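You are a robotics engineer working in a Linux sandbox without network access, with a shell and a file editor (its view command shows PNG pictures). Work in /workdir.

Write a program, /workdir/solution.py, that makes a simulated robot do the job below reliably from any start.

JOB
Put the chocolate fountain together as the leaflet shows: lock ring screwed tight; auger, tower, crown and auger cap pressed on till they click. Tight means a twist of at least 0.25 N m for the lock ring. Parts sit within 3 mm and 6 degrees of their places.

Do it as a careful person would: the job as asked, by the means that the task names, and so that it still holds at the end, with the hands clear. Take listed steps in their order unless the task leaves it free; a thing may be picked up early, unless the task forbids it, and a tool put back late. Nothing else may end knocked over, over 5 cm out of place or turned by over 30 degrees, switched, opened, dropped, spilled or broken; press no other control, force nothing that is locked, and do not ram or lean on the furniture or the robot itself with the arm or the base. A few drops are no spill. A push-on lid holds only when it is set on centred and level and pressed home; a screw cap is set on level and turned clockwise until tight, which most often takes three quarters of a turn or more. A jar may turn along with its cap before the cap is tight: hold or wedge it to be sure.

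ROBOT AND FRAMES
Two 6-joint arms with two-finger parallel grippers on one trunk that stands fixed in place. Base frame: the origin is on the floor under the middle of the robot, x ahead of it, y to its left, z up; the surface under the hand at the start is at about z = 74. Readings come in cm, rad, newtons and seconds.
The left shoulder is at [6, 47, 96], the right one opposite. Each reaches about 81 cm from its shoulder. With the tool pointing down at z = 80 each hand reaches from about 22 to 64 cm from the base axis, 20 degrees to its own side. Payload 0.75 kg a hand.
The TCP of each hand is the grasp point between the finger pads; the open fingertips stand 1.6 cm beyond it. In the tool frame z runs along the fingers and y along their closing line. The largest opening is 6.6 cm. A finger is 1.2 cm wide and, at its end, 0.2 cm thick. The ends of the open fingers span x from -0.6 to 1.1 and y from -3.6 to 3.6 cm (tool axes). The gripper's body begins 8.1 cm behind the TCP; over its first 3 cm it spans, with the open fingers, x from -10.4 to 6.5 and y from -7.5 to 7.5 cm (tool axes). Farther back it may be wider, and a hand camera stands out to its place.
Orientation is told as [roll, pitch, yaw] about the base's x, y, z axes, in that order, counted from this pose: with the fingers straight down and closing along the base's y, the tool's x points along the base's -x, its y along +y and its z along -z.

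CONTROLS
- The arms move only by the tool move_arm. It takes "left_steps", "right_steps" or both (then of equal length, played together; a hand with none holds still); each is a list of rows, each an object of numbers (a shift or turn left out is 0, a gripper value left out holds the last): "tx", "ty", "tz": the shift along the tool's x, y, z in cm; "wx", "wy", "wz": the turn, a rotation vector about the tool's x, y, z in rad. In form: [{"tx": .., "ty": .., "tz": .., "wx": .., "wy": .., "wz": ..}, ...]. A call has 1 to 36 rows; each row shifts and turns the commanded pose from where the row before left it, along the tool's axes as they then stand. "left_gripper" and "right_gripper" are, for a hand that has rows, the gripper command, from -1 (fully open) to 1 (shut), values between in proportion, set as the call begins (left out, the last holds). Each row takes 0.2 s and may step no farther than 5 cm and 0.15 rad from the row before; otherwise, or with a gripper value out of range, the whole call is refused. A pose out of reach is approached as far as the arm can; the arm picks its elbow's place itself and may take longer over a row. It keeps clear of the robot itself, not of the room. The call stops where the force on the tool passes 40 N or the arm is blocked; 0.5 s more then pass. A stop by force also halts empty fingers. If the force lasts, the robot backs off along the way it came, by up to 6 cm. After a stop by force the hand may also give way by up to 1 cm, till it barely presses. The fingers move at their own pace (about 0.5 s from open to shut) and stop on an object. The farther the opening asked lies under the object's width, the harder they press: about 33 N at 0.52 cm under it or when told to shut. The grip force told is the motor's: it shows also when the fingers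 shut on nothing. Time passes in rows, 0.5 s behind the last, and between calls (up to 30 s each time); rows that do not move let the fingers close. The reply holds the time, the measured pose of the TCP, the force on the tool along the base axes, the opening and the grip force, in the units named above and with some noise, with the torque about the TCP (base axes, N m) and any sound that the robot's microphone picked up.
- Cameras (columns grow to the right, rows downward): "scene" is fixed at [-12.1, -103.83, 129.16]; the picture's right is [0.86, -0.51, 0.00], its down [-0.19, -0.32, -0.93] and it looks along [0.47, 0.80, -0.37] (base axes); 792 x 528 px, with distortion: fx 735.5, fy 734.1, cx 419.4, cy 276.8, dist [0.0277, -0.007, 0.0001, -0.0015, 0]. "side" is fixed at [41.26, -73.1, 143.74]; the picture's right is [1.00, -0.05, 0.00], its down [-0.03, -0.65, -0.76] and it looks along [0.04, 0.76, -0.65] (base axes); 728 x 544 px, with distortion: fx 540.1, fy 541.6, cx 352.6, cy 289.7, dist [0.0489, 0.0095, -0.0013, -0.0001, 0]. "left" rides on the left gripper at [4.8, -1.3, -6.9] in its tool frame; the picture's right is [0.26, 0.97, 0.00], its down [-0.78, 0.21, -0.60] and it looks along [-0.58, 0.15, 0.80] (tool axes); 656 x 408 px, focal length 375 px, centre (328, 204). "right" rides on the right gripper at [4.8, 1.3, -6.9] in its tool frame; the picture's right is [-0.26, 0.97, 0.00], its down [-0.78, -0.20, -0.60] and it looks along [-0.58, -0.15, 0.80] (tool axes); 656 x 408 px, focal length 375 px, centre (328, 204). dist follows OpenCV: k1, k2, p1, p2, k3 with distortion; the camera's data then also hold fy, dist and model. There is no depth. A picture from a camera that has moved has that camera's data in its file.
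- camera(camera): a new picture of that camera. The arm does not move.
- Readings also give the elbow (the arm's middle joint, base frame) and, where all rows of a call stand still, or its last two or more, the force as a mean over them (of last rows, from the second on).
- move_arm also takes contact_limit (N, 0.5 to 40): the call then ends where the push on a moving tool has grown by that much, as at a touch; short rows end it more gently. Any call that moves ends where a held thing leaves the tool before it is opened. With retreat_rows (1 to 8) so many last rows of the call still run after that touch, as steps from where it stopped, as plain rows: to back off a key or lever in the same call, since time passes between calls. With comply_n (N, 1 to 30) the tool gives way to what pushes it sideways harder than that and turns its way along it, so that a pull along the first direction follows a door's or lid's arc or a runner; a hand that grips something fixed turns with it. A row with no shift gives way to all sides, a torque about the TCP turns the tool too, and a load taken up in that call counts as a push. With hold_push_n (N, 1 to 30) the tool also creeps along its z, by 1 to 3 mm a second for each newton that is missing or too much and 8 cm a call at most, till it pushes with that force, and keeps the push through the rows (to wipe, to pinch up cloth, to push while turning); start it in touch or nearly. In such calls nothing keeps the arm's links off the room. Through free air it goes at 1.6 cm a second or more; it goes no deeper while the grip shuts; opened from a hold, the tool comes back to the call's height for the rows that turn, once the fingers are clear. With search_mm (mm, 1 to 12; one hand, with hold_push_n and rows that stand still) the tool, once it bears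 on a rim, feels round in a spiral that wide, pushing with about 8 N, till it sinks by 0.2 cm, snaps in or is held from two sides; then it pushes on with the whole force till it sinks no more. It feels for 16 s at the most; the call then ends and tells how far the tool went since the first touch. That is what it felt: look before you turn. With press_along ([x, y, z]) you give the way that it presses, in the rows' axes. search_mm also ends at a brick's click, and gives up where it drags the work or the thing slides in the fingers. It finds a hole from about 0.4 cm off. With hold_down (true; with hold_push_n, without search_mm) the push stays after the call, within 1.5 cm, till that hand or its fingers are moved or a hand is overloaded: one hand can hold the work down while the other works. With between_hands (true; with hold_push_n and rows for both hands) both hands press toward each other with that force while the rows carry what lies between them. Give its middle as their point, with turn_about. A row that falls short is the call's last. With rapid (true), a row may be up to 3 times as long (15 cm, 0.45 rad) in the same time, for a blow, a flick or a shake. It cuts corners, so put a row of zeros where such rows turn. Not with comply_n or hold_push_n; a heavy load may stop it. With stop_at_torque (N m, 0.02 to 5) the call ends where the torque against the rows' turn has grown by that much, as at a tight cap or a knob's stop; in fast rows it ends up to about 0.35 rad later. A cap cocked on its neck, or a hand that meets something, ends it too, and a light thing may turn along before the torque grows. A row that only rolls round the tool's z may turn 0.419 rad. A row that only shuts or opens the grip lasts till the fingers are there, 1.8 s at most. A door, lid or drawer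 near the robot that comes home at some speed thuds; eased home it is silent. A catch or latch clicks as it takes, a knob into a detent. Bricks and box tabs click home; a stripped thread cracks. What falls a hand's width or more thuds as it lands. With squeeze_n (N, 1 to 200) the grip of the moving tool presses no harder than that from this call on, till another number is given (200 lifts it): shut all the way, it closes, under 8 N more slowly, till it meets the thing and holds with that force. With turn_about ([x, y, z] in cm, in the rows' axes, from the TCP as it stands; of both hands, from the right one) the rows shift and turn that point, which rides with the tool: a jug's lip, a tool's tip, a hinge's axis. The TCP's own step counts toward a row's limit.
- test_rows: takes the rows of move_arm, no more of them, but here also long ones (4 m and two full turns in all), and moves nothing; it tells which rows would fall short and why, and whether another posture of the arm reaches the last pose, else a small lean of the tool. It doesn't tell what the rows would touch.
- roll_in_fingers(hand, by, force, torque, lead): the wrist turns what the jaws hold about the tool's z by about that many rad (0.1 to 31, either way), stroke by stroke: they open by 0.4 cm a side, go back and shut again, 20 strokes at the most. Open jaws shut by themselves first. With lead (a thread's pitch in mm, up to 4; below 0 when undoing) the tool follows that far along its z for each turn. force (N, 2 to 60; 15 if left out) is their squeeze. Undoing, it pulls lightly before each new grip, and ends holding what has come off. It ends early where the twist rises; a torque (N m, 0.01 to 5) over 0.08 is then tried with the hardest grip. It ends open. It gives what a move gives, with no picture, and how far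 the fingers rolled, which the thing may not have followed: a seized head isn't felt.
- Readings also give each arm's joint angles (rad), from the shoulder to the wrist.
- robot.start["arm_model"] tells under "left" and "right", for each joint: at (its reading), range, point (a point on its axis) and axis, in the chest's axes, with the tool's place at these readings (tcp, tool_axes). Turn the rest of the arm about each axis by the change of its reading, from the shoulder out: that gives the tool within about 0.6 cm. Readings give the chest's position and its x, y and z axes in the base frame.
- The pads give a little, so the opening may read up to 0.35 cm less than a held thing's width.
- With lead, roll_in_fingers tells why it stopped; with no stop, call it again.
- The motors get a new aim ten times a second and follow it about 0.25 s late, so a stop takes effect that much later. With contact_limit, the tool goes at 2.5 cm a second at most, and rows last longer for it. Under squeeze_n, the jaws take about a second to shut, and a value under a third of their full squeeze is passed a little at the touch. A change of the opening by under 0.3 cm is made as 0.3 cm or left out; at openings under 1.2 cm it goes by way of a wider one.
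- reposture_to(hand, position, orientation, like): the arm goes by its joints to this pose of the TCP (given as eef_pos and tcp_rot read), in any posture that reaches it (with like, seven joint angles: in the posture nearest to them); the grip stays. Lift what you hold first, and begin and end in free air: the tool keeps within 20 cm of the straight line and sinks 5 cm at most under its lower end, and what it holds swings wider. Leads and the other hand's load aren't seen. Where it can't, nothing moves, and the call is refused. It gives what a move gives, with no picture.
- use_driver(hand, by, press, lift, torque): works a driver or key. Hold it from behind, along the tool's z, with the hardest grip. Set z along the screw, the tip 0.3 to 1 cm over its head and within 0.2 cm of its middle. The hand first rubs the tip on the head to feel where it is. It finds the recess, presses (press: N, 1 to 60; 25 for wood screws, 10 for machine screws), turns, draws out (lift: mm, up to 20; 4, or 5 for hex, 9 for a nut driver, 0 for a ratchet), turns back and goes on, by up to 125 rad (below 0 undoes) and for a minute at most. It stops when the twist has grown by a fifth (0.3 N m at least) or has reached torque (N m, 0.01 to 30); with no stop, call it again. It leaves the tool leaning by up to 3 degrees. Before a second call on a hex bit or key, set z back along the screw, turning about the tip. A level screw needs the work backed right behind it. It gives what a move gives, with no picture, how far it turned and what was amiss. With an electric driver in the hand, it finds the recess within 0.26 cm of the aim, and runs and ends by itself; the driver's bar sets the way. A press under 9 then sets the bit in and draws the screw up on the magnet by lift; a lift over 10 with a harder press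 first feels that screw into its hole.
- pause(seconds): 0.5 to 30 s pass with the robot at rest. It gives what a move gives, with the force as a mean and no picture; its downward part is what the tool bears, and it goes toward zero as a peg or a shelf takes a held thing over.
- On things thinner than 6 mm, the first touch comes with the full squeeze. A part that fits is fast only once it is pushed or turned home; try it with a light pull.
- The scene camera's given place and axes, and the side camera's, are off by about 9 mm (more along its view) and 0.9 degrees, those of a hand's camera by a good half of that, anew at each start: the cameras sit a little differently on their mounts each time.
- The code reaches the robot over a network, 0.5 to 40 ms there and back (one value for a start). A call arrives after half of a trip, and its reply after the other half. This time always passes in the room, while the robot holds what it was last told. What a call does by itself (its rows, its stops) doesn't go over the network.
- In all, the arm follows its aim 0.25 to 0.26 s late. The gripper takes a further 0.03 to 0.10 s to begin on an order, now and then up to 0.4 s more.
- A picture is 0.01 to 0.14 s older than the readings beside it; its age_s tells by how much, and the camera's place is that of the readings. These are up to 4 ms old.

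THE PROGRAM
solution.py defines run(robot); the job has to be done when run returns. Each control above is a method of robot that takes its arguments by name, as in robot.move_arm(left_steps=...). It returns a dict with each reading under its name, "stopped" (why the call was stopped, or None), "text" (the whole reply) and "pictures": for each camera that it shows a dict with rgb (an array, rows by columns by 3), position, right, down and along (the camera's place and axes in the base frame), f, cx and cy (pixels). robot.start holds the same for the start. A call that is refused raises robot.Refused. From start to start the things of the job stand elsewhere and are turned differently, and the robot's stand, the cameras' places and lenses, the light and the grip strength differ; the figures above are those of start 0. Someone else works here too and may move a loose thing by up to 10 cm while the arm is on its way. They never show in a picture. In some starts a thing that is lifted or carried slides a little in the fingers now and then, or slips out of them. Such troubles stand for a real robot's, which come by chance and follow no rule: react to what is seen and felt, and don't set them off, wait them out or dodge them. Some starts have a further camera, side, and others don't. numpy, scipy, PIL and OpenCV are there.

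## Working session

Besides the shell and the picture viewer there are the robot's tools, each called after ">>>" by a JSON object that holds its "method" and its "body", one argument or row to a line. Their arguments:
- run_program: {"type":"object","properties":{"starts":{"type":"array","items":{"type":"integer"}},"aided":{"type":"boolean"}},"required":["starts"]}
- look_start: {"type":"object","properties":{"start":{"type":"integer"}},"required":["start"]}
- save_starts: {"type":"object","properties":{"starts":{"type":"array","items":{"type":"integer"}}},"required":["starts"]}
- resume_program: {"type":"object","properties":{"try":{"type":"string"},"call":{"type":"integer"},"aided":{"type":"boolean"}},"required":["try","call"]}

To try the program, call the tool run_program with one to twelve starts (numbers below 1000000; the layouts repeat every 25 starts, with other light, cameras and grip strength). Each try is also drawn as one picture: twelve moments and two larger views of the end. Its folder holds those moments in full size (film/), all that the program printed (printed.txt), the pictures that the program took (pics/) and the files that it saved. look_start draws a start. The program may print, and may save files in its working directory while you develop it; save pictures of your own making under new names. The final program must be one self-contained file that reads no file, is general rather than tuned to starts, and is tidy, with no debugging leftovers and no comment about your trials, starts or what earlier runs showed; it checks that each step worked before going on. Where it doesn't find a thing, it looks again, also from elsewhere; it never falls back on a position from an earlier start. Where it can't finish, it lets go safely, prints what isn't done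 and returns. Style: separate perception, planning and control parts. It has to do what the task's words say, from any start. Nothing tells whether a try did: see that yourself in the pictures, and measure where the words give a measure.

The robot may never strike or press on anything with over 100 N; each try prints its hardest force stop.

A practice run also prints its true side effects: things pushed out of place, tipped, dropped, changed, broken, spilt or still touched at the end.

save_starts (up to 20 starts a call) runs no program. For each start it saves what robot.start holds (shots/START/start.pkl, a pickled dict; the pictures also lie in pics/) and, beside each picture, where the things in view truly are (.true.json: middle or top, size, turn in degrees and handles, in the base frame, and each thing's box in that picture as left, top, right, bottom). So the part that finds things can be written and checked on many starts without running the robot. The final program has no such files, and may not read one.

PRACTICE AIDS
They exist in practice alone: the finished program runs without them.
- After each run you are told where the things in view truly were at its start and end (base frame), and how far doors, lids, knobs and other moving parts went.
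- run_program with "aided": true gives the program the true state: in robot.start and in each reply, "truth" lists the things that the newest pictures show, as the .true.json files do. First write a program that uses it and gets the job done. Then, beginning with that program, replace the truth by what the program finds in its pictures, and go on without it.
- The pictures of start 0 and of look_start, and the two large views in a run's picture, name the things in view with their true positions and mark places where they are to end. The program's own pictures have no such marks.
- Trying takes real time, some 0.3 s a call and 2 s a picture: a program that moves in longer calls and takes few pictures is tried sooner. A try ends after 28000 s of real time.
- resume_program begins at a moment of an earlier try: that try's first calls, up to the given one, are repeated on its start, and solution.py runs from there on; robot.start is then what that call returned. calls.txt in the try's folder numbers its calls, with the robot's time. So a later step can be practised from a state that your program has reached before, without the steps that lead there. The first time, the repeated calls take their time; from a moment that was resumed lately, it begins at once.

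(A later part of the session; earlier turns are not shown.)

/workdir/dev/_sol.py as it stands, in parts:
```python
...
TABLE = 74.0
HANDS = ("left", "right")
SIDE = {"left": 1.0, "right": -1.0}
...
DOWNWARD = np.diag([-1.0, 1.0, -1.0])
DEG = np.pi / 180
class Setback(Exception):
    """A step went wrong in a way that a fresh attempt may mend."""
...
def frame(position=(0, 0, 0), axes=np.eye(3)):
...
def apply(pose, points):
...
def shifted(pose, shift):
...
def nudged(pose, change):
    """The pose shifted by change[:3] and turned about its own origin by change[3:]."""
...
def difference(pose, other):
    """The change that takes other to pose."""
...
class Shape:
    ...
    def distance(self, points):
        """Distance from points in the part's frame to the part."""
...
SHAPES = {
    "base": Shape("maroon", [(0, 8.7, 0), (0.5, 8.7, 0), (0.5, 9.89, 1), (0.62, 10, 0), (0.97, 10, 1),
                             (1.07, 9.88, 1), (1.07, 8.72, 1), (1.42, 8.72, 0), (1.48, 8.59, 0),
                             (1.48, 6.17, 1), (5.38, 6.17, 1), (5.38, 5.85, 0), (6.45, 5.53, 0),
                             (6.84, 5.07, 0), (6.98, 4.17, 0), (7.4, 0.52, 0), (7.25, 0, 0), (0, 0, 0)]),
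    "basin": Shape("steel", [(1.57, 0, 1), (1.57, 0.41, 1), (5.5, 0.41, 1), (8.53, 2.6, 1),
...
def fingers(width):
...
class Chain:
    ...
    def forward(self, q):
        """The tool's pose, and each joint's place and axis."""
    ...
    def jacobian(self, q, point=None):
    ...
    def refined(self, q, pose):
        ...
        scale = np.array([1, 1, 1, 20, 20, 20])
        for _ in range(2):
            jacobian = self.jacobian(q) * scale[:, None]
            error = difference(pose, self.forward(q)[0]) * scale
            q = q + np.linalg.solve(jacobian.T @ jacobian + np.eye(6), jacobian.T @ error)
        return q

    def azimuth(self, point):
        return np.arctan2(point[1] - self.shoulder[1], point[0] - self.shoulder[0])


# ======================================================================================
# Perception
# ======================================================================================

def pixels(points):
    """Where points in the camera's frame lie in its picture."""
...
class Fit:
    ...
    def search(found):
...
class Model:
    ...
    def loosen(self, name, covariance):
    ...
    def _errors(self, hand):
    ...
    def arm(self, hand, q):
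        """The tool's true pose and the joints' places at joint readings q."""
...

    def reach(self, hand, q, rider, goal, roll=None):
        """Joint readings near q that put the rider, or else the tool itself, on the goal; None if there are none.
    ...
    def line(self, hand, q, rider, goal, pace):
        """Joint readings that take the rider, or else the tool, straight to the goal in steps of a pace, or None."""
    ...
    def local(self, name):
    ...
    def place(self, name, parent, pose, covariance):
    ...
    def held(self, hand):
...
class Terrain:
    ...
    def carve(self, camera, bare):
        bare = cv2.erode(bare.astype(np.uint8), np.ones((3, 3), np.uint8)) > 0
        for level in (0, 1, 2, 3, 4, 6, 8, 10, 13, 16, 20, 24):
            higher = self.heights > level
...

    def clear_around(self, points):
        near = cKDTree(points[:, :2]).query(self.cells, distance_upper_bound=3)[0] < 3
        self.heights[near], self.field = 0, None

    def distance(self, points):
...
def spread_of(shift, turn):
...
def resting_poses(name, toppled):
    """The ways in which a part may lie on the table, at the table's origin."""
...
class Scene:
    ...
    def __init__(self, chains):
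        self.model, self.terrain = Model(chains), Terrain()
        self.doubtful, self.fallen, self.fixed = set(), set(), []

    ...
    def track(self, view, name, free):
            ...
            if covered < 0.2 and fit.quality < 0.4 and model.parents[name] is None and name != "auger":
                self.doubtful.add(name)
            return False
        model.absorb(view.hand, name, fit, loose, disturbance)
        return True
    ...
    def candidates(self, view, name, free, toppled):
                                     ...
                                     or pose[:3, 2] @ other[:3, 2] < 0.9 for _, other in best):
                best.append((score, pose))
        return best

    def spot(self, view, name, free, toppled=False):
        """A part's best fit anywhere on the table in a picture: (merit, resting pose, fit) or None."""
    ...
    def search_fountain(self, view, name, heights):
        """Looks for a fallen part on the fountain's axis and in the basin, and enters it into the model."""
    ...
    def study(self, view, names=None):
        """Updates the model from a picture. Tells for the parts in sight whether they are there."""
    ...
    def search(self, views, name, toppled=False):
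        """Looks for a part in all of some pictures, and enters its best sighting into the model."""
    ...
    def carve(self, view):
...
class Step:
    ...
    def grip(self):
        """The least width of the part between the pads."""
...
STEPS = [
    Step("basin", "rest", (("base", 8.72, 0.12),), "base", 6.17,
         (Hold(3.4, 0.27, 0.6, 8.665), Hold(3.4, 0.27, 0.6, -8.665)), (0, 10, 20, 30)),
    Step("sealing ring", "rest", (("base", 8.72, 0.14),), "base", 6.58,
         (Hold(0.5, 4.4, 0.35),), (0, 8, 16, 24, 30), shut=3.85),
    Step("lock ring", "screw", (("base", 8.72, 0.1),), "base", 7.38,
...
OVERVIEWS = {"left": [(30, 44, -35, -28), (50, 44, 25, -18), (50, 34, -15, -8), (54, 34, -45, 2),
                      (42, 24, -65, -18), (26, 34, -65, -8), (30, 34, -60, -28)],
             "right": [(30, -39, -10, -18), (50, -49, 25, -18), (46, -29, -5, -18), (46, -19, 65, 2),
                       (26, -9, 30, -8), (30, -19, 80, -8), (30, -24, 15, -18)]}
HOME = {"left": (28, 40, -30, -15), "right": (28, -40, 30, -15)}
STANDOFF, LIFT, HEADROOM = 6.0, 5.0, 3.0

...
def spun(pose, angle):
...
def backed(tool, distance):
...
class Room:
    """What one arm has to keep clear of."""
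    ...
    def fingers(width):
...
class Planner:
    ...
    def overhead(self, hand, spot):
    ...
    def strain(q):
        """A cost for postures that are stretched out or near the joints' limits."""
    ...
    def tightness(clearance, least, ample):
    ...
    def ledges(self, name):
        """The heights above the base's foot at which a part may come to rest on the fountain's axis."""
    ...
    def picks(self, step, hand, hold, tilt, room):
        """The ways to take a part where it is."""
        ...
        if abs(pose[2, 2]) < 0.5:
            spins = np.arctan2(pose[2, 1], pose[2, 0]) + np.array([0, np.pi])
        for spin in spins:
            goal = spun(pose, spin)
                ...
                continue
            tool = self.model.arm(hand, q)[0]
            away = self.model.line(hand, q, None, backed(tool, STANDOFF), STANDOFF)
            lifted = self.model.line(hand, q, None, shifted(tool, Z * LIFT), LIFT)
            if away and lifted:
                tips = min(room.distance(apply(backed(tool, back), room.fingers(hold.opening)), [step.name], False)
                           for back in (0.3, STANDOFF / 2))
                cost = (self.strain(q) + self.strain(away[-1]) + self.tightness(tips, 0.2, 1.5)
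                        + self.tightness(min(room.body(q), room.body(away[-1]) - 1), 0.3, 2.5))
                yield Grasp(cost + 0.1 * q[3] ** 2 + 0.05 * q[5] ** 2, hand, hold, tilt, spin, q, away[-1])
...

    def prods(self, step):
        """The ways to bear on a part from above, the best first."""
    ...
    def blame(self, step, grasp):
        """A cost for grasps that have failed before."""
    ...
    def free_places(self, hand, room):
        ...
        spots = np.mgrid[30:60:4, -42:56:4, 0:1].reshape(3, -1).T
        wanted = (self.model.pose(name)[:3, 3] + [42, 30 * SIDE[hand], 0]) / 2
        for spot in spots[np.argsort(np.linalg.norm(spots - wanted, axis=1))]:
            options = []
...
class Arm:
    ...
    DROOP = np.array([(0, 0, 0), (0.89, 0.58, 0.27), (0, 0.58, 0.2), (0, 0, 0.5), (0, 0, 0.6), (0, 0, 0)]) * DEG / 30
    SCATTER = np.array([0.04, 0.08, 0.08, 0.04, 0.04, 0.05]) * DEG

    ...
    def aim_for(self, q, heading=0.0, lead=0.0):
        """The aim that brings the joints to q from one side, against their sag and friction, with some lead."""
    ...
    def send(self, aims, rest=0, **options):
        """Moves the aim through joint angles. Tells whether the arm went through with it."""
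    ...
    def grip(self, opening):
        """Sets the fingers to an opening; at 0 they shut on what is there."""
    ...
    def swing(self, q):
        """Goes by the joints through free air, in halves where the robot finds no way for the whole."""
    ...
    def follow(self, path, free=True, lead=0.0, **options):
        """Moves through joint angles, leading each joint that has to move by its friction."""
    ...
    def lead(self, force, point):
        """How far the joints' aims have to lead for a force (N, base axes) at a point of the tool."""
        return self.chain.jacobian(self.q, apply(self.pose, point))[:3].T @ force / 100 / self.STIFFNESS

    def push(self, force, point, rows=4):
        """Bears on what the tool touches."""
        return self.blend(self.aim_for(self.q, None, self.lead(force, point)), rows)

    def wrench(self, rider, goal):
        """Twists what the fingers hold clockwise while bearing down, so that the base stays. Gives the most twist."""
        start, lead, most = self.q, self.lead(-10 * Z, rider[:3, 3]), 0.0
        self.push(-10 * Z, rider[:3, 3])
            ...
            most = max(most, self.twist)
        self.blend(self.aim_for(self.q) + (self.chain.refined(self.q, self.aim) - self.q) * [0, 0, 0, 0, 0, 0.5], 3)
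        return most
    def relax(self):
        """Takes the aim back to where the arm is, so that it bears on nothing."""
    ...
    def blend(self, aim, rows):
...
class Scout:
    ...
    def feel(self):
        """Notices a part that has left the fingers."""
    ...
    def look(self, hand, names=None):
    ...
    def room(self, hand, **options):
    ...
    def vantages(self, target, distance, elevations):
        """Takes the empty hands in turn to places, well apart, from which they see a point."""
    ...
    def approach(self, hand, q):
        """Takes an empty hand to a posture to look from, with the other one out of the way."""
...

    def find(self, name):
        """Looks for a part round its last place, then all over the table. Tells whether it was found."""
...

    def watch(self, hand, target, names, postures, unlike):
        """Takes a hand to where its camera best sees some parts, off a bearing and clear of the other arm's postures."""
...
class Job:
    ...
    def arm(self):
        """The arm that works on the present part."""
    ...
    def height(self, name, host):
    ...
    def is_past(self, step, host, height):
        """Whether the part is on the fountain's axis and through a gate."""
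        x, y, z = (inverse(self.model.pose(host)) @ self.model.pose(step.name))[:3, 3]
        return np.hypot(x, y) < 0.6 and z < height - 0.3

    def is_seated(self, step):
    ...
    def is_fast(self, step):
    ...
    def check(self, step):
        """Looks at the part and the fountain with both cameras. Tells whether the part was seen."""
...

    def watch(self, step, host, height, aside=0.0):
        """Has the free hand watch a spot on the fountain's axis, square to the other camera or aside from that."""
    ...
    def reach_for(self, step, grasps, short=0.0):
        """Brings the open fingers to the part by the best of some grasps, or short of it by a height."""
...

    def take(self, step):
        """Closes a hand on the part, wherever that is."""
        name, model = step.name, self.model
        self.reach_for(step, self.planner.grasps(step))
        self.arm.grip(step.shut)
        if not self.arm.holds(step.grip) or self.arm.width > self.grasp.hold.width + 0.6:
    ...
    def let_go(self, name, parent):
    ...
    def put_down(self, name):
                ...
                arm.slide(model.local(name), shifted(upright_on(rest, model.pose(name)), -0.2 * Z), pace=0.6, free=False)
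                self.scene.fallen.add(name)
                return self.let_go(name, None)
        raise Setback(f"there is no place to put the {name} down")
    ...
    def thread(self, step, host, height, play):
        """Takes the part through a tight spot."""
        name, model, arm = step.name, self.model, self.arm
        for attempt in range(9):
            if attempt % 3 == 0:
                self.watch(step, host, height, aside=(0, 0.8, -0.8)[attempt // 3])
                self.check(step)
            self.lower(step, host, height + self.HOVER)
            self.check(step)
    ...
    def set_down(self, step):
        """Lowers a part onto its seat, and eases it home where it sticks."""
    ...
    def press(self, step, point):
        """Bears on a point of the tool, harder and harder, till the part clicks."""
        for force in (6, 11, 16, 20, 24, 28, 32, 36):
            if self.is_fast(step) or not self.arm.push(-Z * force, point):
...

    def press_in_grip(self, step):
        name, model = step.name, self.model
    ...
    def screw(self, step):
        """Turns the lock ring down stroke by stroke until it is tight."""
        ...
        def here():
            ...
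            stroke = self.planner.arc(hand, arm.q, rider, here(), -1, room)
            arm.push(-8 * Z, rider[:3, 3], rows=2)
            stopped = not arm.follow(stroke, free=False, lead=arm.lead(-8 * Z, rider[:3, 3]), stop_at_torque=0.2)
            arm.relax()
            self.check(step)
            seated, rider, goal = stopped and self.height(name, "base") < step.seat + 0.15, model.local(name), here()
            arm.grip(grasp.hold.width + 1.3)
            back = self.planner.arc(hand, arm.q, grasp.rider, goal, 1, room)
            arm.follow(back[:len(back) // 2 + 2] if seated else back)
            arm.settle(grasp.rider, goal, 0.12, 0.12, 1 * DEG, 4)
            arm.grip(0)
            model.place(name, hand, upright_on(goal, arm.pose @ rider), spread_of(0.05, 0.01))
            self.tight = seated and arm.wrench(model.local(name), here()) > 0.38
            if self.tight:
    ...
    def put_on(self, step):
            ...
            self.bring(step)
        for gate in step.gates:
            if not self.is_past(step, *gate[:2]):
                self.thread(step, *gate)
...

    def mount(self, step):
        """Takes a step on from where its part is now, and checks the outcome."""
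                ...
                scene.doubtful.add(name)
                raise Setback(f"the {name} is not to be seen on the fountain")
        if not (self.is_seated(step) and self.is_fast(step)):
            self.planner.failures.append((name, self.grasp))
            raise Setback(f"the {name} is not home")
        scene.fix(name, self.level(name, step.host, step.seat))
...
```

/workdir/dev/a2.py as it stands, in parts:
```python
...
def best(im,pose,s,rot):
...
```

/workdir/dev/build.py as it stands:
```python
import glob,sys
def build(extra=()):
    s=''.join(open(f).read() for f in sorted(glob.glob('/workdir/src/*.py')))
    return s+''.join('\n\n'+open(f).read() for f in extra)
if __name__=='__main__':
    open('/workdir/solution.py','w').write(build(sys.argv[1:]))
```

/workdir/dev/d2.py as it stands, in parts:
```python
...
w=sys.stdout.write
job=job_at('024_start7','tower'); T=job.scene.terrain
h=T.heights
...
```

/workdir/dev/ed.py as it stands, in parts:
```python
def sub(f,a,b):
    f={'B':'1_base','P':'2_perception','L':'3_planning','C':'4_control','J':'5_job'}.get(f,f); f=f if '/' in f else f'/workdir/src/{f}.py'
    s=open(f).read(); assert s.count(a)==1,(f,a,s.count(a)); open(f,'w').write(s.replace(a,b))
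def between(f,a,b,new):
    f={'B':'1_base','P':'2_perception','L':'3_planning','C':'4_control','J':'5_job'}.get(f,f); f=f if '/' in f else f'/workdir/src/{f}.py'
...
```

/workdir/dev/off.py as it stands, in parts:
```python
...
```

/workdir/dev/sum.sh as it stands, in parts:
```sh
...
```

View /workdir/dev/v.png

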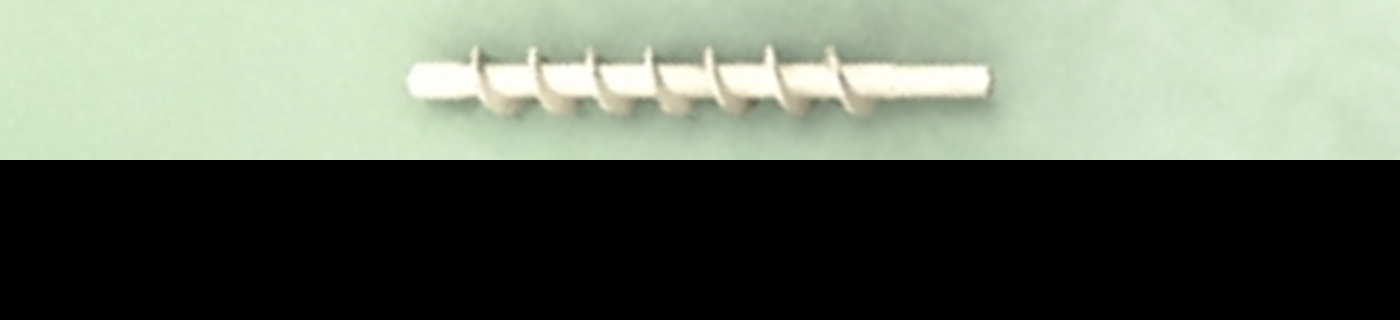

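```bash
cd /workdir/dev; cp -r ../src ../src_v2; python - <<'E'
from ed import *
# ---------------- perception
sub('P','''    def reach(self, hand, q, rider, goal, roll=None):''','''    def levers(self, hand, point):
        """How the joints now move a point of the tool."""
        offsets, _, tool = self._errors(hand)
        chain, q = self.chains[hand], self.joints[hand] + offsets
        return chain.jacobian(q, apply(chain.forward(q)[0] @ tool, point))[:3]

    def reach(self, hand, q, rider, goal, roll=None):''')
sub('P','''        for level in (0, 1, 2, 3, 4, 6, 8, 10, 13, 16, 20, 24):''','''        for level in (0, 1, 2, 3, 4, 5, 6, 8, 10, 13, 16, 20, 24):''')
sub('P','''    def clear_around(self, points):
        near = cKDTree(points[:, :2]).query(self.cells, distance_upper_bound=3)[0] < 3
        self.heights[near], self.field = 0, None
''','''    def clear_around(self, points, reach=3, height=0):
        """Takes it that nothing within a reach of some points stands higher than a height."""
        near = cKDTree(points[:, :2]).query(self.cells, distance_upper_bound=reach)[0] < reach
        self.heights[near], self.field = np.minimum(self.heights[near], height), None
''')
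sub('P','''                best.append((score, pose))
        return best
''','''                best.append((score, pose))
        end_for_end = frame(Z * shape.height, DOWNWARD)
        return best + [(score, pose @ end_for_end) for score, pose in best if name == "auger"]
''')
sub('P','''self.doubtful, self.fallen, self.fixed = set(), set(), []''','''self.doubtful, self.fixed = set(), []''')
sub('P','''        self.doubtful.add(name)
        self.fallen.add(name)
''','''        self.doubtful.add(name)
''')
# ---------------- control
sub('C','''        return self.chain.jacobian(self.q, apply(self.pose, point))[:3].T @ force / 100 / self.STIFFNESS

    def push(self, force, point, rows=4):
        """Bears on what the tool touches."""
        return self.blend(self.aim_for(self.q, None, self.lead(force, point)), rows)
''','''        return force @ self.model.levers(self.hand, point) / 100 / self.STIFFNESS

    def push(self, force, point, rows=4, toward=None):
        """Bears on what the tool touches, and may draw the tool toward a nearby pose as well."""
        q = self.model.reach(self.hand, self.q, None, toward) if toward is not None else None
        lead = self.lead(force, point) + (0.0 if q is None else q - self.q)
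        return self.blend(self.aim_for(self.q, None, lead), rows)

    def press(self, point):
        """Bears down on a point of the tool, harder at each yield, and keeps the tool from wandering off sideways."""
        start, offset, level = self.pose, np.zeros(6), np.array([1, 1, 0, 1, 1, 1])
        for force in (6, 11, 16, 20, 24, 27, 30, 33, 36):
            drift = difference(start, self.pose) * level
            offset += 0.6 * drift
            if (self.rig.reply[self.hand + "_contact_force"][2] > self.HARDEST
                    or not self.push(-Z * force, point, toward=nudged(self.pose, drift + offset))):
                return
            yield
''')
sub('C','''    SCATTER = np.array''','''    HARDEST = 33.0
    SCATTER = np.array''')
between('C','''        start, lead, most = self.q, self.lead(-10 * Z''','''        self.blend(self.aim_for(self.q) + (self.chain''','''        start, most = self.q, 0.0
        self.push(-10 * Z, rider[:3, 3])
        for angle in range(2, 13, 2):
            q = self.model.reach(self.hand, start, rider, spun(goal, -angle * DEG))
            lead = self.lead(-(9 + angle) * Z, rider[:3, 3])
            if q is None or most > 0.6 or not self.send([self.aim_for(q, None, lead)]):
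                break
            most = max(most, self.twist)
''')
# ---------------- planning
sub('L','''            spins = np.arctan2(pose[2, 1], pose[2, 0]) + np.array([0, np.pi])
''','''            spins = np.arctan2(pose[2, 1], pose[2, 0]) + np.add.outer([0, 180], [0, -8, 8, -16, 16]).ravel() * DEG
''')
sub('L','''            tool = self.model.arm(hand, q)[0]
            away = self.model.line(hand, q, None, backed(tool, STANDOFF), STANDOFF)
            lifted = self.model.line(hand, q, None, shifted(tool, Z * LIFT), LIFT)
            if away and lifted:
                tips = min(room.distance(apply(backed(tool, back), room.fingers(hold.opening)), [step.name], False)
                           for back in (0.3, STANDOFF / 2))
                cost = (self.strain(q) + self.strain(away[-1]) + self.tightness(tips, 0.2, 1.5)
''','''            tool = self.model.arm(hand, q)[0]
            away = self.model.line(hand, q, None, backed(tool, STANDOFF), STANDOFF)
            lifted = self.model.line(hand, q, None, shifted(tool, Z * LIFT), LIFT)
            if away and lifted and apply(tool, room.fingers(hold.opening))[:, 2].min() > TABLE - 0.3:
                tips = min(room.distance(apply(backed(tool, back), room.fingers(hold.opening)), [step.name], False)
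                           for back in (0.3, STANDOFF / 2))
                cost = (self.strain(q) + self.strain(away[-1]) + self.tightness(tips, 0.2, 1.5) + 20 * tool[2, 1] ** 2
''')
sub('L','''    def prods(self, step):''','''    def shifts(self, step):
        """The ways to take a part only to put it down in a better place, the best first."""
        found = [grasp for hand in HANDS for room in [Room(self.scene, hand)]
                 for hold, tilt in itertools.product(step.holds, np.radians(ANY_TILT))
                 for grasp in self.picks(step, hand, hold, tilt, room) if grasp.cost < np.inf]
        return sorted(found, key=lambda grasp: grasp.cost + self.blame(step, grasp))

    def prods(self, step):''')
sub('L','''STANDOFF, LIFT, HEADROOM''','''ANY_TILT = (0, 15, 30, 38, 44, 50, 60, 70, 90, 105, 120, 135)
STANDOFF, LIFT, HEADROOM''')
sub('L','''        wanted = (self.model.pose(name)[:3, 3] + [42, 30 * SIDE[hand], 0]) / 2
''','''        wanted = 0.3 * self.model.pose(name)[:3, 3] + 0.7 * np.array([42, 30 * SIDE[hand], 0])
''')
# ---------------- job
between('J','''    def find(self, name):''','''    def watch(self, hand, target''','''    def round_about(self, name, distance, elevations, count):
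        """Takes the empty hands to some places from which they see where a part is held to be."""
        middle = apply(self.model.pose(name), SHAPES[name].middle)
        return itertools.islice(self.vantages(middle, distance, elevations), count)

    def find(self, name):
        """Looks for a part round its last place, then all over the table. Tells whether it was found."""
        model, scene = self.model, self.scene
        nearby = [self.round_about(name, 36, (62, 74, 86), 2), self.round_about(name, 28, (35, 50), 2)
                  ] if name in model.parents else []
        all_over = (hand for hand in HANDS for spot in OVERVIEWS[hand] + [HOME[hand]]
                    if not model.held(hand) and self.approach(hand, self.planner.overhead(hand, spot)))
        for hand in itertools.chain(*nearby, all_over):
            view = self.rig.view(hand)
            scene.study(view, model.parents.keys() - {name})
            scene.carve(view)
            if (any(scene.search([view], name, toppled) for toppled in (False, True))
                    or name != "base" and scene.search_fountain(view, name, self.planner.ledges(name))):
                if any(self.look(eye).get(name) for eye in self.round_about(name, 28, (45, 60), 2)):
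                    scene.terrain.clear_around(apply(model.pose(name), SHAPES[name].inside))
                    return True
                scene.doubtful.add(name)
        return False

    def look_past(self, name):
        """Looks across a part from low down, which shows how low the things beside it are."""
        for hand in self.round_about(name, 28, (28, 40), 4):
            view = self.rig.view(hand)
            self.scene.study(view)
            self.scene.carve(view)

''')
sub('J','''    def watch(self, step, host, height, aside=0.0):''','''    def inspect(self, step):
        """Looks afresh at a part on the fountain, from two sides."""
        self.model.loosen(step.name, spread_of(0.3, 0.04))
        for eye in self.scout.round_about(step.name, 22, (14, 26, 38), 2):
            self.scout.look(eye, [step.name, "base", *self.scene.fixed])

    def watch(self, step, host, height, aside=0.0):''')
sub('J','''z < height - 0.3
''','''z < height - 0.35
''')
sub('J','''    def take(self, step):
        """Closes a hand on the part, wherever that is."""
        name, model = step.name, self.model
        self.reach_for(step, self.planner.grasps(step))
''','''    def ways_to_take(self, step):
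        """The grasps for a part. Where it is hemmed in or far off, any that can shift it will do."""
        grasps = self.planner.grasps(step)
        if not grasps:
            self.scout.look_past(step.name)
            grasps = self.planner.grasps(step) or self.planner.shifts(step)
        if not grasps:
            self.scene.terrain.clear_around(apply(self.model.pose(step.name), SHAPES[step.name].inside), 10, 4)
            grasps = self.planner.grasps(step) or self.planner.shifts(step)
        return grasps

    def take(self, step):
        """Closes a hand on the part, wherever that is."""
        name, model = step.name, self.model
        self.reach_for(step, self.ways_to_take(step))
''')
sub('J','''                self.scene.fallen.add(name)
''','')
sub('J','''        for attempt in range(9):
            if attempt % 3 == 0:
                self.watch(step, host, height, aside=(0, 0.8, -0.8)[attempt // 3])
                self.check(step)
''','''        for asides in ([0], [], [1.5, 0], [0.8], [-0.8], [1.5, 0], [0.8], [-0.8]):
            for aside in asides:
                self.watch(step, host, height, aside)
                self.check(step)
''')
between('J','''        for force in (6, 11, 16, 20, 24, 28, 32, 36):''','''    def press_in_grip''','''        for _ in () if self.is_fast(step) else self.arm.press(point):
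            self.scout.feel()
            if self.is_fast(step):
                break
        self.arm.relax()

''')
between('J','''            arm.push(-8 * Z, rider[:3, 3], rows=2)''','''            back = self.planner.arc''','''            arm.push(-8 * Z, rider[:3, 3], rows=2)
            stopped = (arm.twist > 0.45
                       or not arm.follow(stroke, free=False, lead=arm.lead(-8 * Z, rider[:3, 3]), stop_at_torque=0.2)
                       or arm.twist > 0.45)
            arm.relax()
            self.check(step)
            seated, rider, goal = stopped and self.height(name, "base") < step.seat + 0.15, model.local(name), here()
            posture = arm.q
            arm.grip(grasp.hold.width + 1.3)
            if stopped:  # a stop leaves the aim unknown, and a swing sets it anew
                arm.swing(posture)
''')
between('J','''        for gate in step.gates:
            if not self.is_past(step, *gate[:2]):''','''    def mount(self''','''        for _ in range(2):
            for gate in step.gates:
                if not self.is_past(step, *gate[:2]):
                    self.thread(step, *gate)
            if step.finish == "rest":
                self.set_down(step)
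            elif step.finish == "click" and not step.prod:
                self.press_in_grip(step)
            elif step.finish == "screw" and was_on:
                self.screw(step)
            if self.is_past(step, *step.gates[-1][:2]):
                return self.let_go(name, "base")
        raise Setback(f"the {name} does not stay on")

''')
sub('J','''                raise Setback(f"the {name} is not to be seen on the fountain")
''','''                raise Setback(f"the {name} is not to be seen on the fountain")
            if not self.is_seated(step):
                self.inspect(step)
''')
E
cat > cover.py <<'E'
"""cover.py: grasp coverage on synthetic scenes"""
from off import *
import time
w=sys.stdout.write
job=job_at('024_start7','basin'); m=job.model; sc=job.scene; P=job.planner
m.state[:]=0; sc.terrain.heights[:]=0; sc.terrain.field=None
def scene(step,base):
    m.parents.clear(); m.place('base',None,frame([*base,TABLE]),np.zeros((6,6)))
    for s in STEPS[:STEPS.index(step)]: m.place(s.name,'base',m.pose(s.host)@frame(Z*s.seat),np.zeros((6,6)))
names=sys.argv[1:] or list(S)
for n in names:
    step=S[n]; w(n+'\n')
    spots={'tower':[((x,y),yaw) for x,y in ((34,-20),(34,-40),(50,-30),(66,-30),(70,-36)) for yaw in range(0,360,45)]}.get(n,[((x,y),0) for x,y in ((29,8),(29,45),(33,58),(62,0),(67,0),(70,0),(70,20),(74,25),(72,45),(76,45),(79,45))])
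    for base in ((34,10),(54,0)):
        scene(step,base); out=[]
        for (x,y),yaw in spots:
            pose=frame([x,y,TABLE+0.5*(n=='auger')]) if n!='tower' else shifted(resting_poses(n,False)[yaw//10],[x,y,0])
            if np.hypot(x-base[0],y-base[1])<11+SHAPES[n].radius: out.append('   .   '); continue
            m.place(n,None,pose,np.zeros((6,6))); g=P.grasps(step); k=' '
            if not g: g=P.shifts(step); k='*'
            out.append('%s%s%3.0f/%-2.0f'%(k,g[0].hand[0],np.degrees(g[0].tilt),g[0].cost) if g else ' NONE  ')
        w(f'  {base} '+' '.join(o+('\n           ' if n=='tower' and i%8==7 else '') for i,o in enumerate(out))+'\n'); sys.stdout.flush()
E
(timeout 560 python cover.py tower auger "auger cap" basin > /tmp/c1.txt 2>&1 &); timeout 560 python cover.py "sealing ring" "lock ring" crown "small tier" "medium tier" "large tier" > /tmp/c2.txt 2>&1; sleep 20; cat /tmp/c1.txt /tmp/c2.txt
```

```text
tower
  (34, 10)  r 75/0   r 75/0   r 75/0   r 90/0   r 90/0   r-75/1   r 75/0   r 75/0 
             r 75/0   r 75/0   r 75/0   r 90/0   r 90/1   r 90/1   r 75/0   r 75/0 
             r 90/0   r 90/0   r 75/0   r 65/0   r 75/0   r 75/0   r 65/0   r 75/0 
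            *r105/1  *r105/1   r 90/3   r 65/1   r 65/0   r 65/0   r 75/1   r-90/4 
            *r120/1  *r120/1  *r105/3   r 65/1   r 65/0   r 65/0   r 75/3  *r105/2 
           
sealing ring
  (34, 10)    .     l  0/0   l  0/0   NONE    NONE    NONE   *l 38/0  *l 44/1   l 24/1  *l 38/1  *l 50/4 
  (54, 0)  l 24/2   l 24/2   l 24/2     .       .     NONE   *l 38/0  *l 44/1   l 24/2  *l 38/1  *l 50/4 
lock ring
  (34, 10)    .     l  0/0   l  0/0   NONE    NONE    NONE    l 35/3  *l 44/1   l 24/0   l 35/3  *l 50/3 
  (54, 0)  r 30/1   l 30/1   l 30/1     .       .     NONE    l 35/3  *l 44/1   l 30/1   l 35/3  *l 50/3 
crown
  (34, 10)    .     l 10/0   l 10/0   r 50/1   NONE    NONE    l 45/0   l 50/1   l 30/0   l 45/0   l 50/1 
  (54, 0)  r 45/0   l 45/0   l 45/0     .       .     NONE    l 45/0   l 50/1   l 45/0   l 45/0   l 50/1 
small tier
  (34, 10)    .     l 30/0   l 30/0   r 50/1   NONE    NONE    l 45/0   l 50/0   l 40/0   l 50/0   l 50/1 
  (54, 0)  r 45/0   l 45/0   l 45/0     .       .     NONE    l 45/0   l 50/0   l 45/0   l 50/0   l 50/1 
medium tier
  (34, 10)    .     l 50/0   l 50/0   r 50/1   NONE    NONE    l 50/0   l 50/0   l 50/0   l 50/0   l 50/1 
  (54, 0)  l 50/0   l 50/0   l 50/0     .       .       .     l 50/0   l 50/0   l 50/0   l 50/0   l 50/1 
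large tier
  (34, 10)    .     l 55/1   l 55/1   r 55/1   NONE    NONE    l 55/0   l 55/0   l 55/0   l 55/0   l 55/1 
  (54, 0)  l 55/0   l 55/1   l 55/1     .       .       .     l 55/0   l 55/0   l 55/0   l 55/0   l 55/1 
```

```bash
cd /workdir/dev; cat /tmp/c1.txt | tail -3; cat > d1.py <<'E'
from off import *
import time
for run in ('024_start7','024_start8'):
    job=job_at(run,'tower'); P=job.planner; step=S['tower']; t=time.process_time()
    g=P.grasps(step); sys.stdout.write(f"{run} {[(x.hand,round(np.degrees(x.tilt)),x.hold.height,round(x.cost,1)) for x in g[:4]]} {time.process_time()-t:.1f}\n"); t=time.process_time()
    g=P.shifts(step); sys.stdout.write(f"{run} {[(x.hand,round(np.degrees(x.tilt)),x.hold.height,round(x.cost,1)) for x in g[:4]]} {time.process_time()-t:.1f}\n")
E
python d1.py; timeout 400 python cover.py auger "auger cap" basin; cd ..; cd dev; python build.py rec.py
```

```text
basin
  (34, 10)    .     l  0/0   l  0/0  *r 44/0   NONE    NONE    l 30/0   l 30/0   l 30/0   l 30/0  *l 44/0 
  (54, 0)  r 30/0   l 30/0   l 30/0     .       .       .     l 30/0   l 30/0   l 30/0   l 30/0  *l 44/0 
024_start7 [('right', 65, 9.1, np.float64(1.7)), ('right', 75, 9.1, np.float64(1.7)), ('right', 55, 9.1, np.float64(2.2)), ('right', -60, 9.1, np.float64(2.8))] 2.2
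024_start7 [('right', 70, 9.1, np.float64(1.7)), ('right', 60, 9.1, np.float64(1.9)), ('right', 60, 9.1, np.float64(2.2)), ('right', 70, 9.1, np.float64(2.2))] 0.6
024_start8 [('right', -90, 5.9, np.float64(3.2)), ('right', 90, 9.1, np.float64(3.3)), ('right', -90, 9.1, np.float64(3.9))] 0.5
024_start8 [('right', 105, 5.9, np.float64(0.5)), ('right', 105, 9.1, np.float64(1.2)), ('right', 120, 5.9, np.float64(1.3)), ('right', 120, 5.9, np.float64(1.6))] 0.2
auger
  (34, 10)    .     l 15/0   l 15/0   r 90/0   r 75/0   r 75/2   l 90/0   l 90/0   l 30/0   l 45/0   l 90/0 
  (54, 0)  l 75/0   l 45/0   l 60/0     .     r 75/0   r 75/2   l 90/0   l 90/0   l 90/0   l 45/0   l 90/0 
auger cap
  (34, 10)    .     l 10/0   l 10/0   NONE    NONE    NONE    l 40/0   l 45/1   l 40/0   l 45/0  *l 50/3 
  (54, 0)  r 45/0   l 45/1   l 45/1     .     NONE    NONE    l 45/0   l 45/1   l 45/0   l 45/0  *l 50/3 
basin
  (34, 10)    .     l  0/0   l  0/0  *r 44/0   NONE    NONE    l 30/0   l 30/0   l 30/0   l 30/0  *l 44/0 
  (54, 0)  r 30/0   l 30/0   l 30/0     .       .       .     l 30/0   l 30/0   l 30/0   l 30/0  *l 44/0 
```

>>> {"method": "run_program", "body": {
  "starts": [6,7,8,9,10,11],
  "aided": true
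}}

```text
start 6: the program ran to its end; ended at 787 s after 722 calls; force stops 0; side effects: none; picture: runs/025_start6/film.png
truly, at the start (base frame, cm): fountain base middle [47.0, 7.0, 79.0], turned -136.0 degrees; fountain basin middle [36.9, 31.9, 76.0], turned 83.0 degrees; sealing ring middle [71.8, 35.3, 74.4], turned -30.0 degrees; large tier middle [30.8, -19.3, 75.8], turned 10.0 degrees; medium tier middle [58.1, -12.6, 75.5], turned -3.0 degrees; small tier middle [31.9, -35.5, 75.3], turned 80.0 degrees; lock ring middle [52.5, 23.9, 74.7], turned -146.0 degrees; auger middle [52.8, 45.7, 82.8], turned 80.0 degrees; fountain tower middle [49.1, -33.0, 76.2], turned 28.0 degrees; fountain crown middle [62.8, -26.1, 75.3], turned 66.0 degrees; auger cap middle [61.7, 35.2, 74.9], turned 45.0 degrees; auger block middle [52.8, 45.7, 74.9], turned -100.0 degrees
truly, at the end (base frame, cm): fountain base middle [46.8, 7.0, 79.0], turned -137.0 degrees; fountain basin middle [46.8, 7.0, 82.2], turned 62.0 degrees; sealing ring middle [46.7, 7.0, 81.0], turned -61.0 degrees; large tier middle [46.7, 7.0, 86.5], turned -101.0 degrees; medium tier middle [46.8, 7.0, 90.2], turned 18.0 degrees; small tier middle [46.8, 7.0, 93.7], turned -136.0 degrees; lock ring middle [46.8, 7.0, 82.1], turned -153.0 degrees; auger middle [46.8, 7.0, 90.9], turned 35.0 degrees; fountain tower middle [46.8, 7.0, 89.6], turned -132.0 degrees; fountain crown middle [46.8, 7.0, 96.7], turned 99.0 degrees; auger cap middle [46.8, 7.0, 99.1], turned 16.0 degrees; basket slat middle [43.5, -45.7, 76.4], turned 0.0 degrees; basket slat middle [43.5, -48.9, 76.4], turned 0.0 degrees; basket slat middle [43.5, -52.1, 76.4], turned 0.0 degrees; slat block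 middle [43.5, -50.5, 74.9], turned -90.0 degrees; basket slat middle [43.5, -55.3, 76.4], turned 0.0 degrees
tower: the tower is not seen between the fingers
tower: the tower is not seen between the fingers
tower: the tower is not seen between the fingers
The fountain is put together.

start 7: the program ran to its end; ended at 706 s after 667 calls; force stops 0; side effects: none; picture: runs/025_start7/film.png
truly, at the start (base frame, cm): fountain base middle [42.2, 5.5, 79.0], turned 175.0 degrees; fountain basin middle [37.9, 26.1, 76.0], turned 92.0 degrees; sealing ring middle [56.7, 9.6, 74.4], turned -48.0 degrees; large tier middle [36.4, -17.0, 75.8], turned 62.0 degrees; medium tier middle [54.3, -15.0, 75.5], turned -18.0 degrees; small tier middle [68.7, -25.0, 75.3], turned 151.0 degrees; lock ring middle [35.3, 41.1, 74.7], turned -176.0 degrees; auger middle [46.9, 45.0, 82.8], turned 64.0 degrees; fountain tower middle [39.8, -38.6, 76.2], turned 7.0 degrees; fountain crown middle [56.4, -0.2, 75.3], turned -61.0 degrees; auger cap middle [59.9, 40.4, 74.9], turned -166.0 degrees; auger block middle [46.9, 45.0, 74.9], turned -116.0 degrees; basket slat middle [43.5, -45.7, 76.4], turned 0.0 degrees; basket slat middle [43.5, -48.9, 76.4], turned 0.0 degrees
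truly, at the end (base frame, cm): fountain base middle [42.1, 5.4, 79.0], turned 174.0 degrees; fountain basin middle [42.2, 5.4, 82.2], turned 65.0 degrees; sealing ring middle [42.1, 5.5, 81.0], turned -33.0 degrees; large tier middle [42.0, 5.5, 86.5], turned 45.0 degrees; medium tier middle [42.2, 5.4, 90.2], turned 18.0 degrees; small tier middle [42.1, 5.5, 93.7], turned -174.0 degrees; lock ring middle [42.1, 5.4, 82.1], turned 132.0 degrees; auger middle [42.1, 5.4, 90.9], turned 10.0 degrees; fountain tower middle [42.1, 5.4, 89.6], turned -111.0 degrees; fountain crown middle [42.1, 5.4, 96.7], turned -80.0 degrees; auger cap middle [42.1, 5.4, 99.1], turned 151.0 degrees; basket slat middle [43.5, -45.7, 76.4], turned 0.0 degrees; basket slat middle [43.5, -48.9, 76.4], turned 0.0 degrees; basket slat middle [43.5, -52.1, 76.4], turned 0.0 degrees; slat block middle [43.5, -50.5, 74.9], turned -90.0 degrees; basket slat middle [43.5, -55.3, 76.4], turned 0.0 degrees
medium tier: the right arm was stopped
The fountain is put together.

start 8: the program ran to its end; ended at 724 s after 711 calls; force stops 0; side effects: none; picture: runs/025_start8/film.png
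truly, at the start (base frame, cm): fountain base middle [52.5, 6.1, 79.0], turned 165.0 degrees; fountain basin middle [35.7, 43.6, 76.0], turned 105.0 degrees; sealing ring middle [32.7, 0.6, 74.4], turned 149.0 degrees; large tier middle [36.9, -13.6, 75.8], turned 177.0 degrees; medium tier middle [54.4, -13.8, 75.5], turned 35.0 degrees; small tier middle [32.8, -30.6, 75.3], turned -126.0 degrees; lock ring middle [38.0, 9.9, 74.7], turned 28.0 degrees; auger middle [51.0, 40.6, 82.8], turned 88.0 degrees; fountain tower middle [65.4, -32.3, 76.2], turned -47.0 degrees; fountain crown middle [49.3, -27.0, 75.3], turned -134.0 degrees; auger cap middle [55.8, 26.1, 74.9], turned -54.0 degrees; auger block middle [51.0, 40.6, 74.9], turned -92.0 degrees; basket slat middle [43.5, -45.7, 76.4], turned 0.0 degrees; basket slat middle [43.5, -48.9, 76.4], turned 0.0 degrees
truly, at the end (base frame, cm): fountain base middle [52.0, 6.3, 79.0], turned 162.0 degrees; fountain basin middle [52.0, 6.4, 82.2], turned 62.0 degrees; sealing ring middle [52.0, 6.3, 81.0], turned 169.0 degrees; large tier middle [52.1, 6.3, 86.5], turned -163.0 degrees; medium tier middle [52.1, 6.3, 90.2], turned 57.0 degrees; small tier middle [52.1, 6.3, 93.7], turned 75.0 degrees; lock ring middle [52.0, 6.3, 82.1], turned 24.0 degrees; auger middle [52.0, 6.3, 90.9], turned 62.0 degrees; fountain tower middle [52.0, 6.3, 89.6], turned -135.0 degrees; fountain crown middle [52.0, 6.3, 96.7], turned -116.0 degrees; auger cap middle [52.0, 6.3, 99.1], turned -66.0 degrees; basket slat middle [43.5, -45.7, 76.4], turned 0.0 degrees; basket slat middle [43.5, -48.9, 76.4], turned 0.0 degrees; basket slat middle [43.5, -52.1, 76.4], turned 0.0 degrees; slat block middle [43.5, -50.5, 74.9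], turned -90.0 degrees; basket slat middle [43.5, -55.3, 76.4], turned 0.0 degrees
small tier: the right arm was stopped
small tier: the small tier has slipped out of the fingers
The fountain is put together.

start 9: the program ran to its end; ended at 666 s after 629 calls; force stops 0; side effects: none; picture: runs/025_start9/film.png
truly, at the start (base frame, cm): fountain base middle [37.4, 6.7, 79.0], turned 160.0 degrees; fountain basin middle [37.1, 28.0, 76.0], turned 86.0 degrees; sealing ring middle [53.6, 18.4, 74.4], turned -156.0 degrees; large tier middle [35.3, -15.9, 75.8], turned 78.0 degrees; medium tier middle [55.3, 0.2, 75.5], turned 1.0 degrees; small tier middle [36.4, -37.3, 75.3], turned 94.0 degrees; lock ring middle [69.5, 30.5, 74.7], turned 72.0 degrees; auger middle [61.9, 40.8, 82.8], turned 77.0 degrees; fountain tower middle [58.5, -35.8, 76.2], turned 15.0 degrees; fountain crown middle [55.6, -21.7, 75.3], turned -104.0 degrees; auger cap middle [43.7, 47.9, 74.9], turned 20.0 degrees; auger block middle [61.9, 40.8, 74.9], turned -103.0 degrees; basket slat middle [43.5, -45.7, 76.4], turned 0.0 degrees
truly, at the end (base frame, cm): fountain base middle [37.4, 6.7, 79.0], turned 160.0 degrees; fountain basin middle [37.3, 6.7, 82.2], turned 71.0 degrees; sealing ring middle [37.4, 6.6, 81.0], turned -178.0 degrees; large tier middle [37.3, 6.6, 86.5], turned 41.0 degrees; medium tier middle [37.4, 6.6, 90.2], turned 2.0 degrees; small tier middle [37.4, 6.7, 93.7], turned 168.0 degrees; lock ring middle [37.4, 6.7, 82.1], turned -17.0 degrees; auger middle [37.4, 6.7, 90.9], turned 41.0 degrees; fountain tower middle [37.4, 6.7, 89.6], turned -120.0 degrees; fountain crown middle [37.4, 6.7, 96.7], turned -64.0 degrees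; auger cap middle [37.4, 6.7, 99.1], turned -32.0 degrees; basket slat middle [43.5, -45.7, 76.4], turned 0.0 degrees; basket slat middle [43.5, -48.9, 76.4], turned 0.0 degrees; basket slat middle [43.5, -52.1, 76.4], turned 0.0 degrees; slat block middle [43.5, -50.5, 74.9], turned -90.0 degrees; basket slat middle [43.5, -55.3, 76.4], turned 0.0 degrees
medium tier: the right arm was stopped
The fountain is put together.

start 10: the program ran to its end; ended at 777 s after 717 calls; force stops 0; side effects: none; picture: runs/025_start10/film.png
truly, at the start (base frame, cm): fountain base middle [35.3, 7.7, 79.0], turned 136.0 degrees; fountain basin middle [36.5, 31.8, 76.0], turned 179.0 degrees; sealing ring middle [51.1, 14.2, 74.4], turned -135.0 degrees; large tier middle [35.2, -13.4, 75.8], turned 96.0 degrees; medium tier middle [56.6, -10.5, 75.5], turned 174.0 degrees; small tier middle [36.4, -35.0, 75.3], turned -137.0 degrees; lock ring middle [53.5, 3.5, 74.7], turned -149.0 degrees; auger middle [55.4, 39.4, 82.8], turned 90.0 degrees; fountain tower middle [55.1, -34.1, 76.2], turned 78.0 degrees; fountain crown middle [67.5, -26.4, 75.3], turned -133.0 degrees; auger cap middle [60.1, 12.0, 74.9], turned -177.0 degrees; auger block middle [55.4, 39.4, 74.9], turned -90.0 degrees; basket slat middle [43.5, -45.7, 76.4], turned 0.0 degrees
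truly, at the end (base frame, cm): fountain base middle [35.0, 8.2, 79.0], turned 139.0 degrees; fountain basin middle [35.0, 8.2, 82.2], turned 155.0 degrees; sealing ring middle [35.0, 8.2, 81.0], turned 160.0 degrees; large tier middle [35.0, 8.2, 86.5], turned 84.0 degrees; medium tier middle [35.1, 8.3, 90.2], turned -156.0 degrees; small tier middle [35.1, 8.2, 93.7], turned -89.0 degrees; lock ring middle [35.0, 8.2, 82.1], turned -118.0 degrees; auger middle [35.0, 8.2, 90.9], turned 51.0 degrees; fountain tower middle [35.0, 8.2, 89.6], turned -110.0 degrees; fountain crown middle [35.0, 8.2, 96.7], turned -85.0 degrees; auger cap middle [35.0, 8.2, 99.1], turned 158.0 degrees; basket slat middle [43.5, -45.7, 76.4], turned 0.0 degrees; basket slat middle [43.5, -48.9, 76.4], turned 0.0 degrees; basket slat middle [43.5, -52.1, 76.4], turned 0.0 degrees; slat block middle [43.5, -50.5, 74.9], turned -90.0 degrees; basket slat middle [43.5, -55.3, 76.4], turned 0.0 degrees
sealing ring: the fingers have missed the sealing ring
tower: the tower is not seen between the fingers
tower: the tower is nowhere to be seen
The fountain is put together.

start 11: the program ran to its end; ended at 757 s after 746 calls; force stops 0; side effects: none; picture: runs/025_start11/film.png
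truly, at the start (base frame, cm): fountain base middle [53.0, 0.8, 79.0], turned 2.0 degrees; fountain basin middle [36.6, 33.7, 76.0], turned -174.0 degrees; sealing ring middle [32.3, 14.4, 74.4], turned 178.0 degrees; large tier middle [34.7, 1.6, 75.8], turned 82.0 degrees; medium tier middle [50.6, -16.2, 75.5], turned -70.0 degrees; small tier middle [42.7, -34.5, 75.3], turned 161.0 degrees; lock ring middle [51.2, 26.1, 74.7], turned -26.0 degrees; auger middle [53.2, 34.3, 82.8], turned 86.0 degrees; fountain tower middle [36.0, -20.9, 76.2], turned -112.0 degrees; fountain crown middle [59.0, -31.8, 75.3], turned 166.0 degrees; auger cap middle [53.9, 12.0, 74.9], turned -154.0 degrees; auger block middle [53.2, 34.3, 74.9], turned -94.0 degrees; basket slat middle [43.5, -45.7, 76.4], turned 0.0 degrees; fountain leaflet middle [74.2, -1.0, 87.3], turned -94.0 degrees; basket slat middle [43.5, -48.9, 76.4], turned 0.0 degrees; slat block middle [43.5, -50.5, 74.9], turned -90.0 degrees
truly, at the end (base frame, cm): fountain base middle [52.5, 1.1, 79.0], turned 0.0 degrees; fountain basin middle [52.5, 1.2, 82.2], turned 162.0 degrees; sealing ring middle [52.6, 1.1, 81.0], turned -135.0 degrees; large tier middle [52.5, 1.1, 86.5], turned 53.0 degrees; medium tier middle [52.5, 1.1, 90.2], turned -55.0 degrees; small tier middle [52.5, 1.1, 93.7], turned -147.0 degrees; lock ring middle [52.5, 1.1, 82.1], turned -114.0 degrees; auger middle [52.5, 1.1, 90.9], turned 55.0 degrees; fountain tower middle [52.5, 1.1, 89.6], turned -100.0 degrees; fountain crown middle [52.5, 1.1, 96.7], turned -164.0 degrees; auger cap middle [52.5, 1.1, 99.1], turned -108.0 degrees; basket slat middle [43.5, -45.7, 76.4], turned 0.0 degrees; basket slat middle [43.5,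 -48.9, 76.4], turned 0.0 degrees; basket slat middle [43.5, -52.1, 76.4], turned 0.0 degrees; slat block middle [43.5, -50.5, 74.9], turned -90.0 degrees; basket slat middle [43.5, -55.3, 76.4], turned 0.0 degrees
tower: the tower is not seen between the fingers
The fountain is put together.
```

```bash
cd /workdir/dev; ./sum.sh 025_start{6,7,8,9,10,11} | cut -c1-330; for r in 6 10 11; do grep -B7 "SAID tower: the tower is not seen" ../runs/025_start$r/log.txt | grep " P" | cut -c1-90 | head -4; done
```

```text
--- 025_start6
basin: l0/0.0 | sealing: l24/1.6SSSS | lock: l16/0.0 l8/1.7 W0.66 | auger: l90/0.0 snap(23) | 
   SAID tower: the tower is not seen between the fingers 
   == find tower 
   SAID tower: the tower is not seen between the fingers 
   == find tower 
   SAID tower: the tower is not seen between the fingers 
   == find tower tower: r75/0.0 r75/0.0 r75/0.0 r75/0.0 snap(17) | large: r55/0.5 | medium: r50/0.0S | small: r45/0.4S | crown: r45/0.1 l20/0.4 snap(21) | augercap: l20/0.0 l20/0.4 snap(20) | 
   SAID The fountain is put together. 
--- 025_start7
basin: l10/0.0 | sealing: l30/6.2S | lock: l8/0.0 l0/1.2 W0.67 | auger: l75/0.0 snap(14) | tower: r65/1.6 snap(17) | large: r55/0.2SS | 
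   #449 t=499.9 move r5 (53.49 -15.15 82.48) F(1 0 -1) T0.02 w 0.0 25.8 stopped in row 5 (right hand): the held thing left  
   SAID medium tier: the right arm was stopped 
   == find medium tier medium: r50/0.0 r50/0.0 | small: r40/0.0 | crown: r50/1.4 l12/0.2 snap(16) | augercap: l20/0.0S l20/0.4 snap(17) | 
   SAID The fountain is put together. 
--- 025_start8
basin: l10/0.0 | sealing: l16/0.0 | lock: l24/0.0 l24/3.2 W0.45 | auger: l90/0.0 snap(23) | tower: r-90/3.2 snap(18) | large: l55/0.1 | medium: r55/0.3S | 
   #502 t=524.8 move r5 (32.27 -30.19 81.92) F(2 2 -1) T0.02 w 0.0 25.3 stopped in row 5 (right hand): the held thing left  
   SAID small tier: the right arm was stopped 
   == find small tier 
   #520 t=547.4 repo r0 (45.64 -2.15 108.65) F(6 4 3) T0.04 w 0.0 25.6 heard: thud stopped (right hand): the held thing lef 
   SAID small tier: the small tier has slipped out of the fingers 
   == find small tier small: r50/0.8 r50/0.8 r50/0.7 | crown: r50/0.5 l28/0.7 snap(24) | augercap: l30/0.0 l28/0.7 snap(13) | 
   SAID The fountain is put together. 
--- 025_start9
basin: l0/0.0 | sealing: l0/0.0 | lock: l30/0.8 l0/1.2 W0.73 | auger: l15/0.0 snap(14) | tower: r90/1.2 snap(17) | large: r55/0.2 | 
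   #410 t=455.0 move r5 (55.10 -0.50 82.51) F(-2 -2 -1) T0.01 w 0.0 24.5 stopped in row 5 (right hand): the held thing left 
   SAID medium tier: the right arm was stopped 
   == find medium tier medium: r50/0.2 r50/0.2 | small: r30/0.3S | crown: r40/0.0 l12/0.1 snap(21) | augercap: l10/0.0 l12/0.1 snap(24) | 
   SAID The fountain is put together. 
--- 025_start10
basin: l10/0.0 | 
   SAID sealing ring: the fingers have missed the sealing ring 
   == find sealing ring sealing: l16/0.1 l0/0.1 | lock: l30/1.5S l0/1.2 W0.75 | auger: l90/0.0 snap(21) | 
   == find tower 
   SAID tower: the tower is not seen between the fingers 
   == find tower 
   SAID tower: the tower is nowhere to be seen 
   == find tower tower: r75/0.0 r75/0.0 snap(18) | large: r55/0.2 | medium: r50/0.0 | small: r30/0.2 | crown: r40/0.0 l12/0.1 snap(20) | augercap: l30/0.0S l12/0.1 snap(19) | 
   SAID The fountain is put together. 
--- 025_start11
basin: l30/0.0 | sealing: l24/1.1 | lock: l24/0.4 l30/4.8 W0.33 W0.38 | auger: l45/0.0 snap(21) | 
   SAID tower: the tower is not seen between the fingers 
   == find tower tower: r75/0.2 r75/0.2 snap(25) | large: r55/0.2 | medium: r50/0.0S | small: r45/0.1S | crown: r45/0.0 l36/1.2 snap(24) | augercap: l40/0.2 l36/1.2 snap(20) | 
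   SAID The fountain is put together. 
  #320 P121 r tower:0.34/281 NOT ['tower']
  #321 P122 r tower:0.37/278 NOT ['tower']
  #322 P123 r tower:0.41/279 NOT ['tower']
  #346 P130 r tower:0.41/286 NOT ['tower']
  #336 P133 r tower:0.24/241 NOT ['tower']
  #337 P134 r tower:0.36/270 NOT ['tower']
  #338 P135 r tower:0.36/272 NOT ['tower']
  #389 P131 r tower:0.39/312 NOT ['tower']
  #390 P132 r tower:0.41/312 NOT ['tower']
  #391 P133 r tower:0.27/215 NOT ['tower']
```

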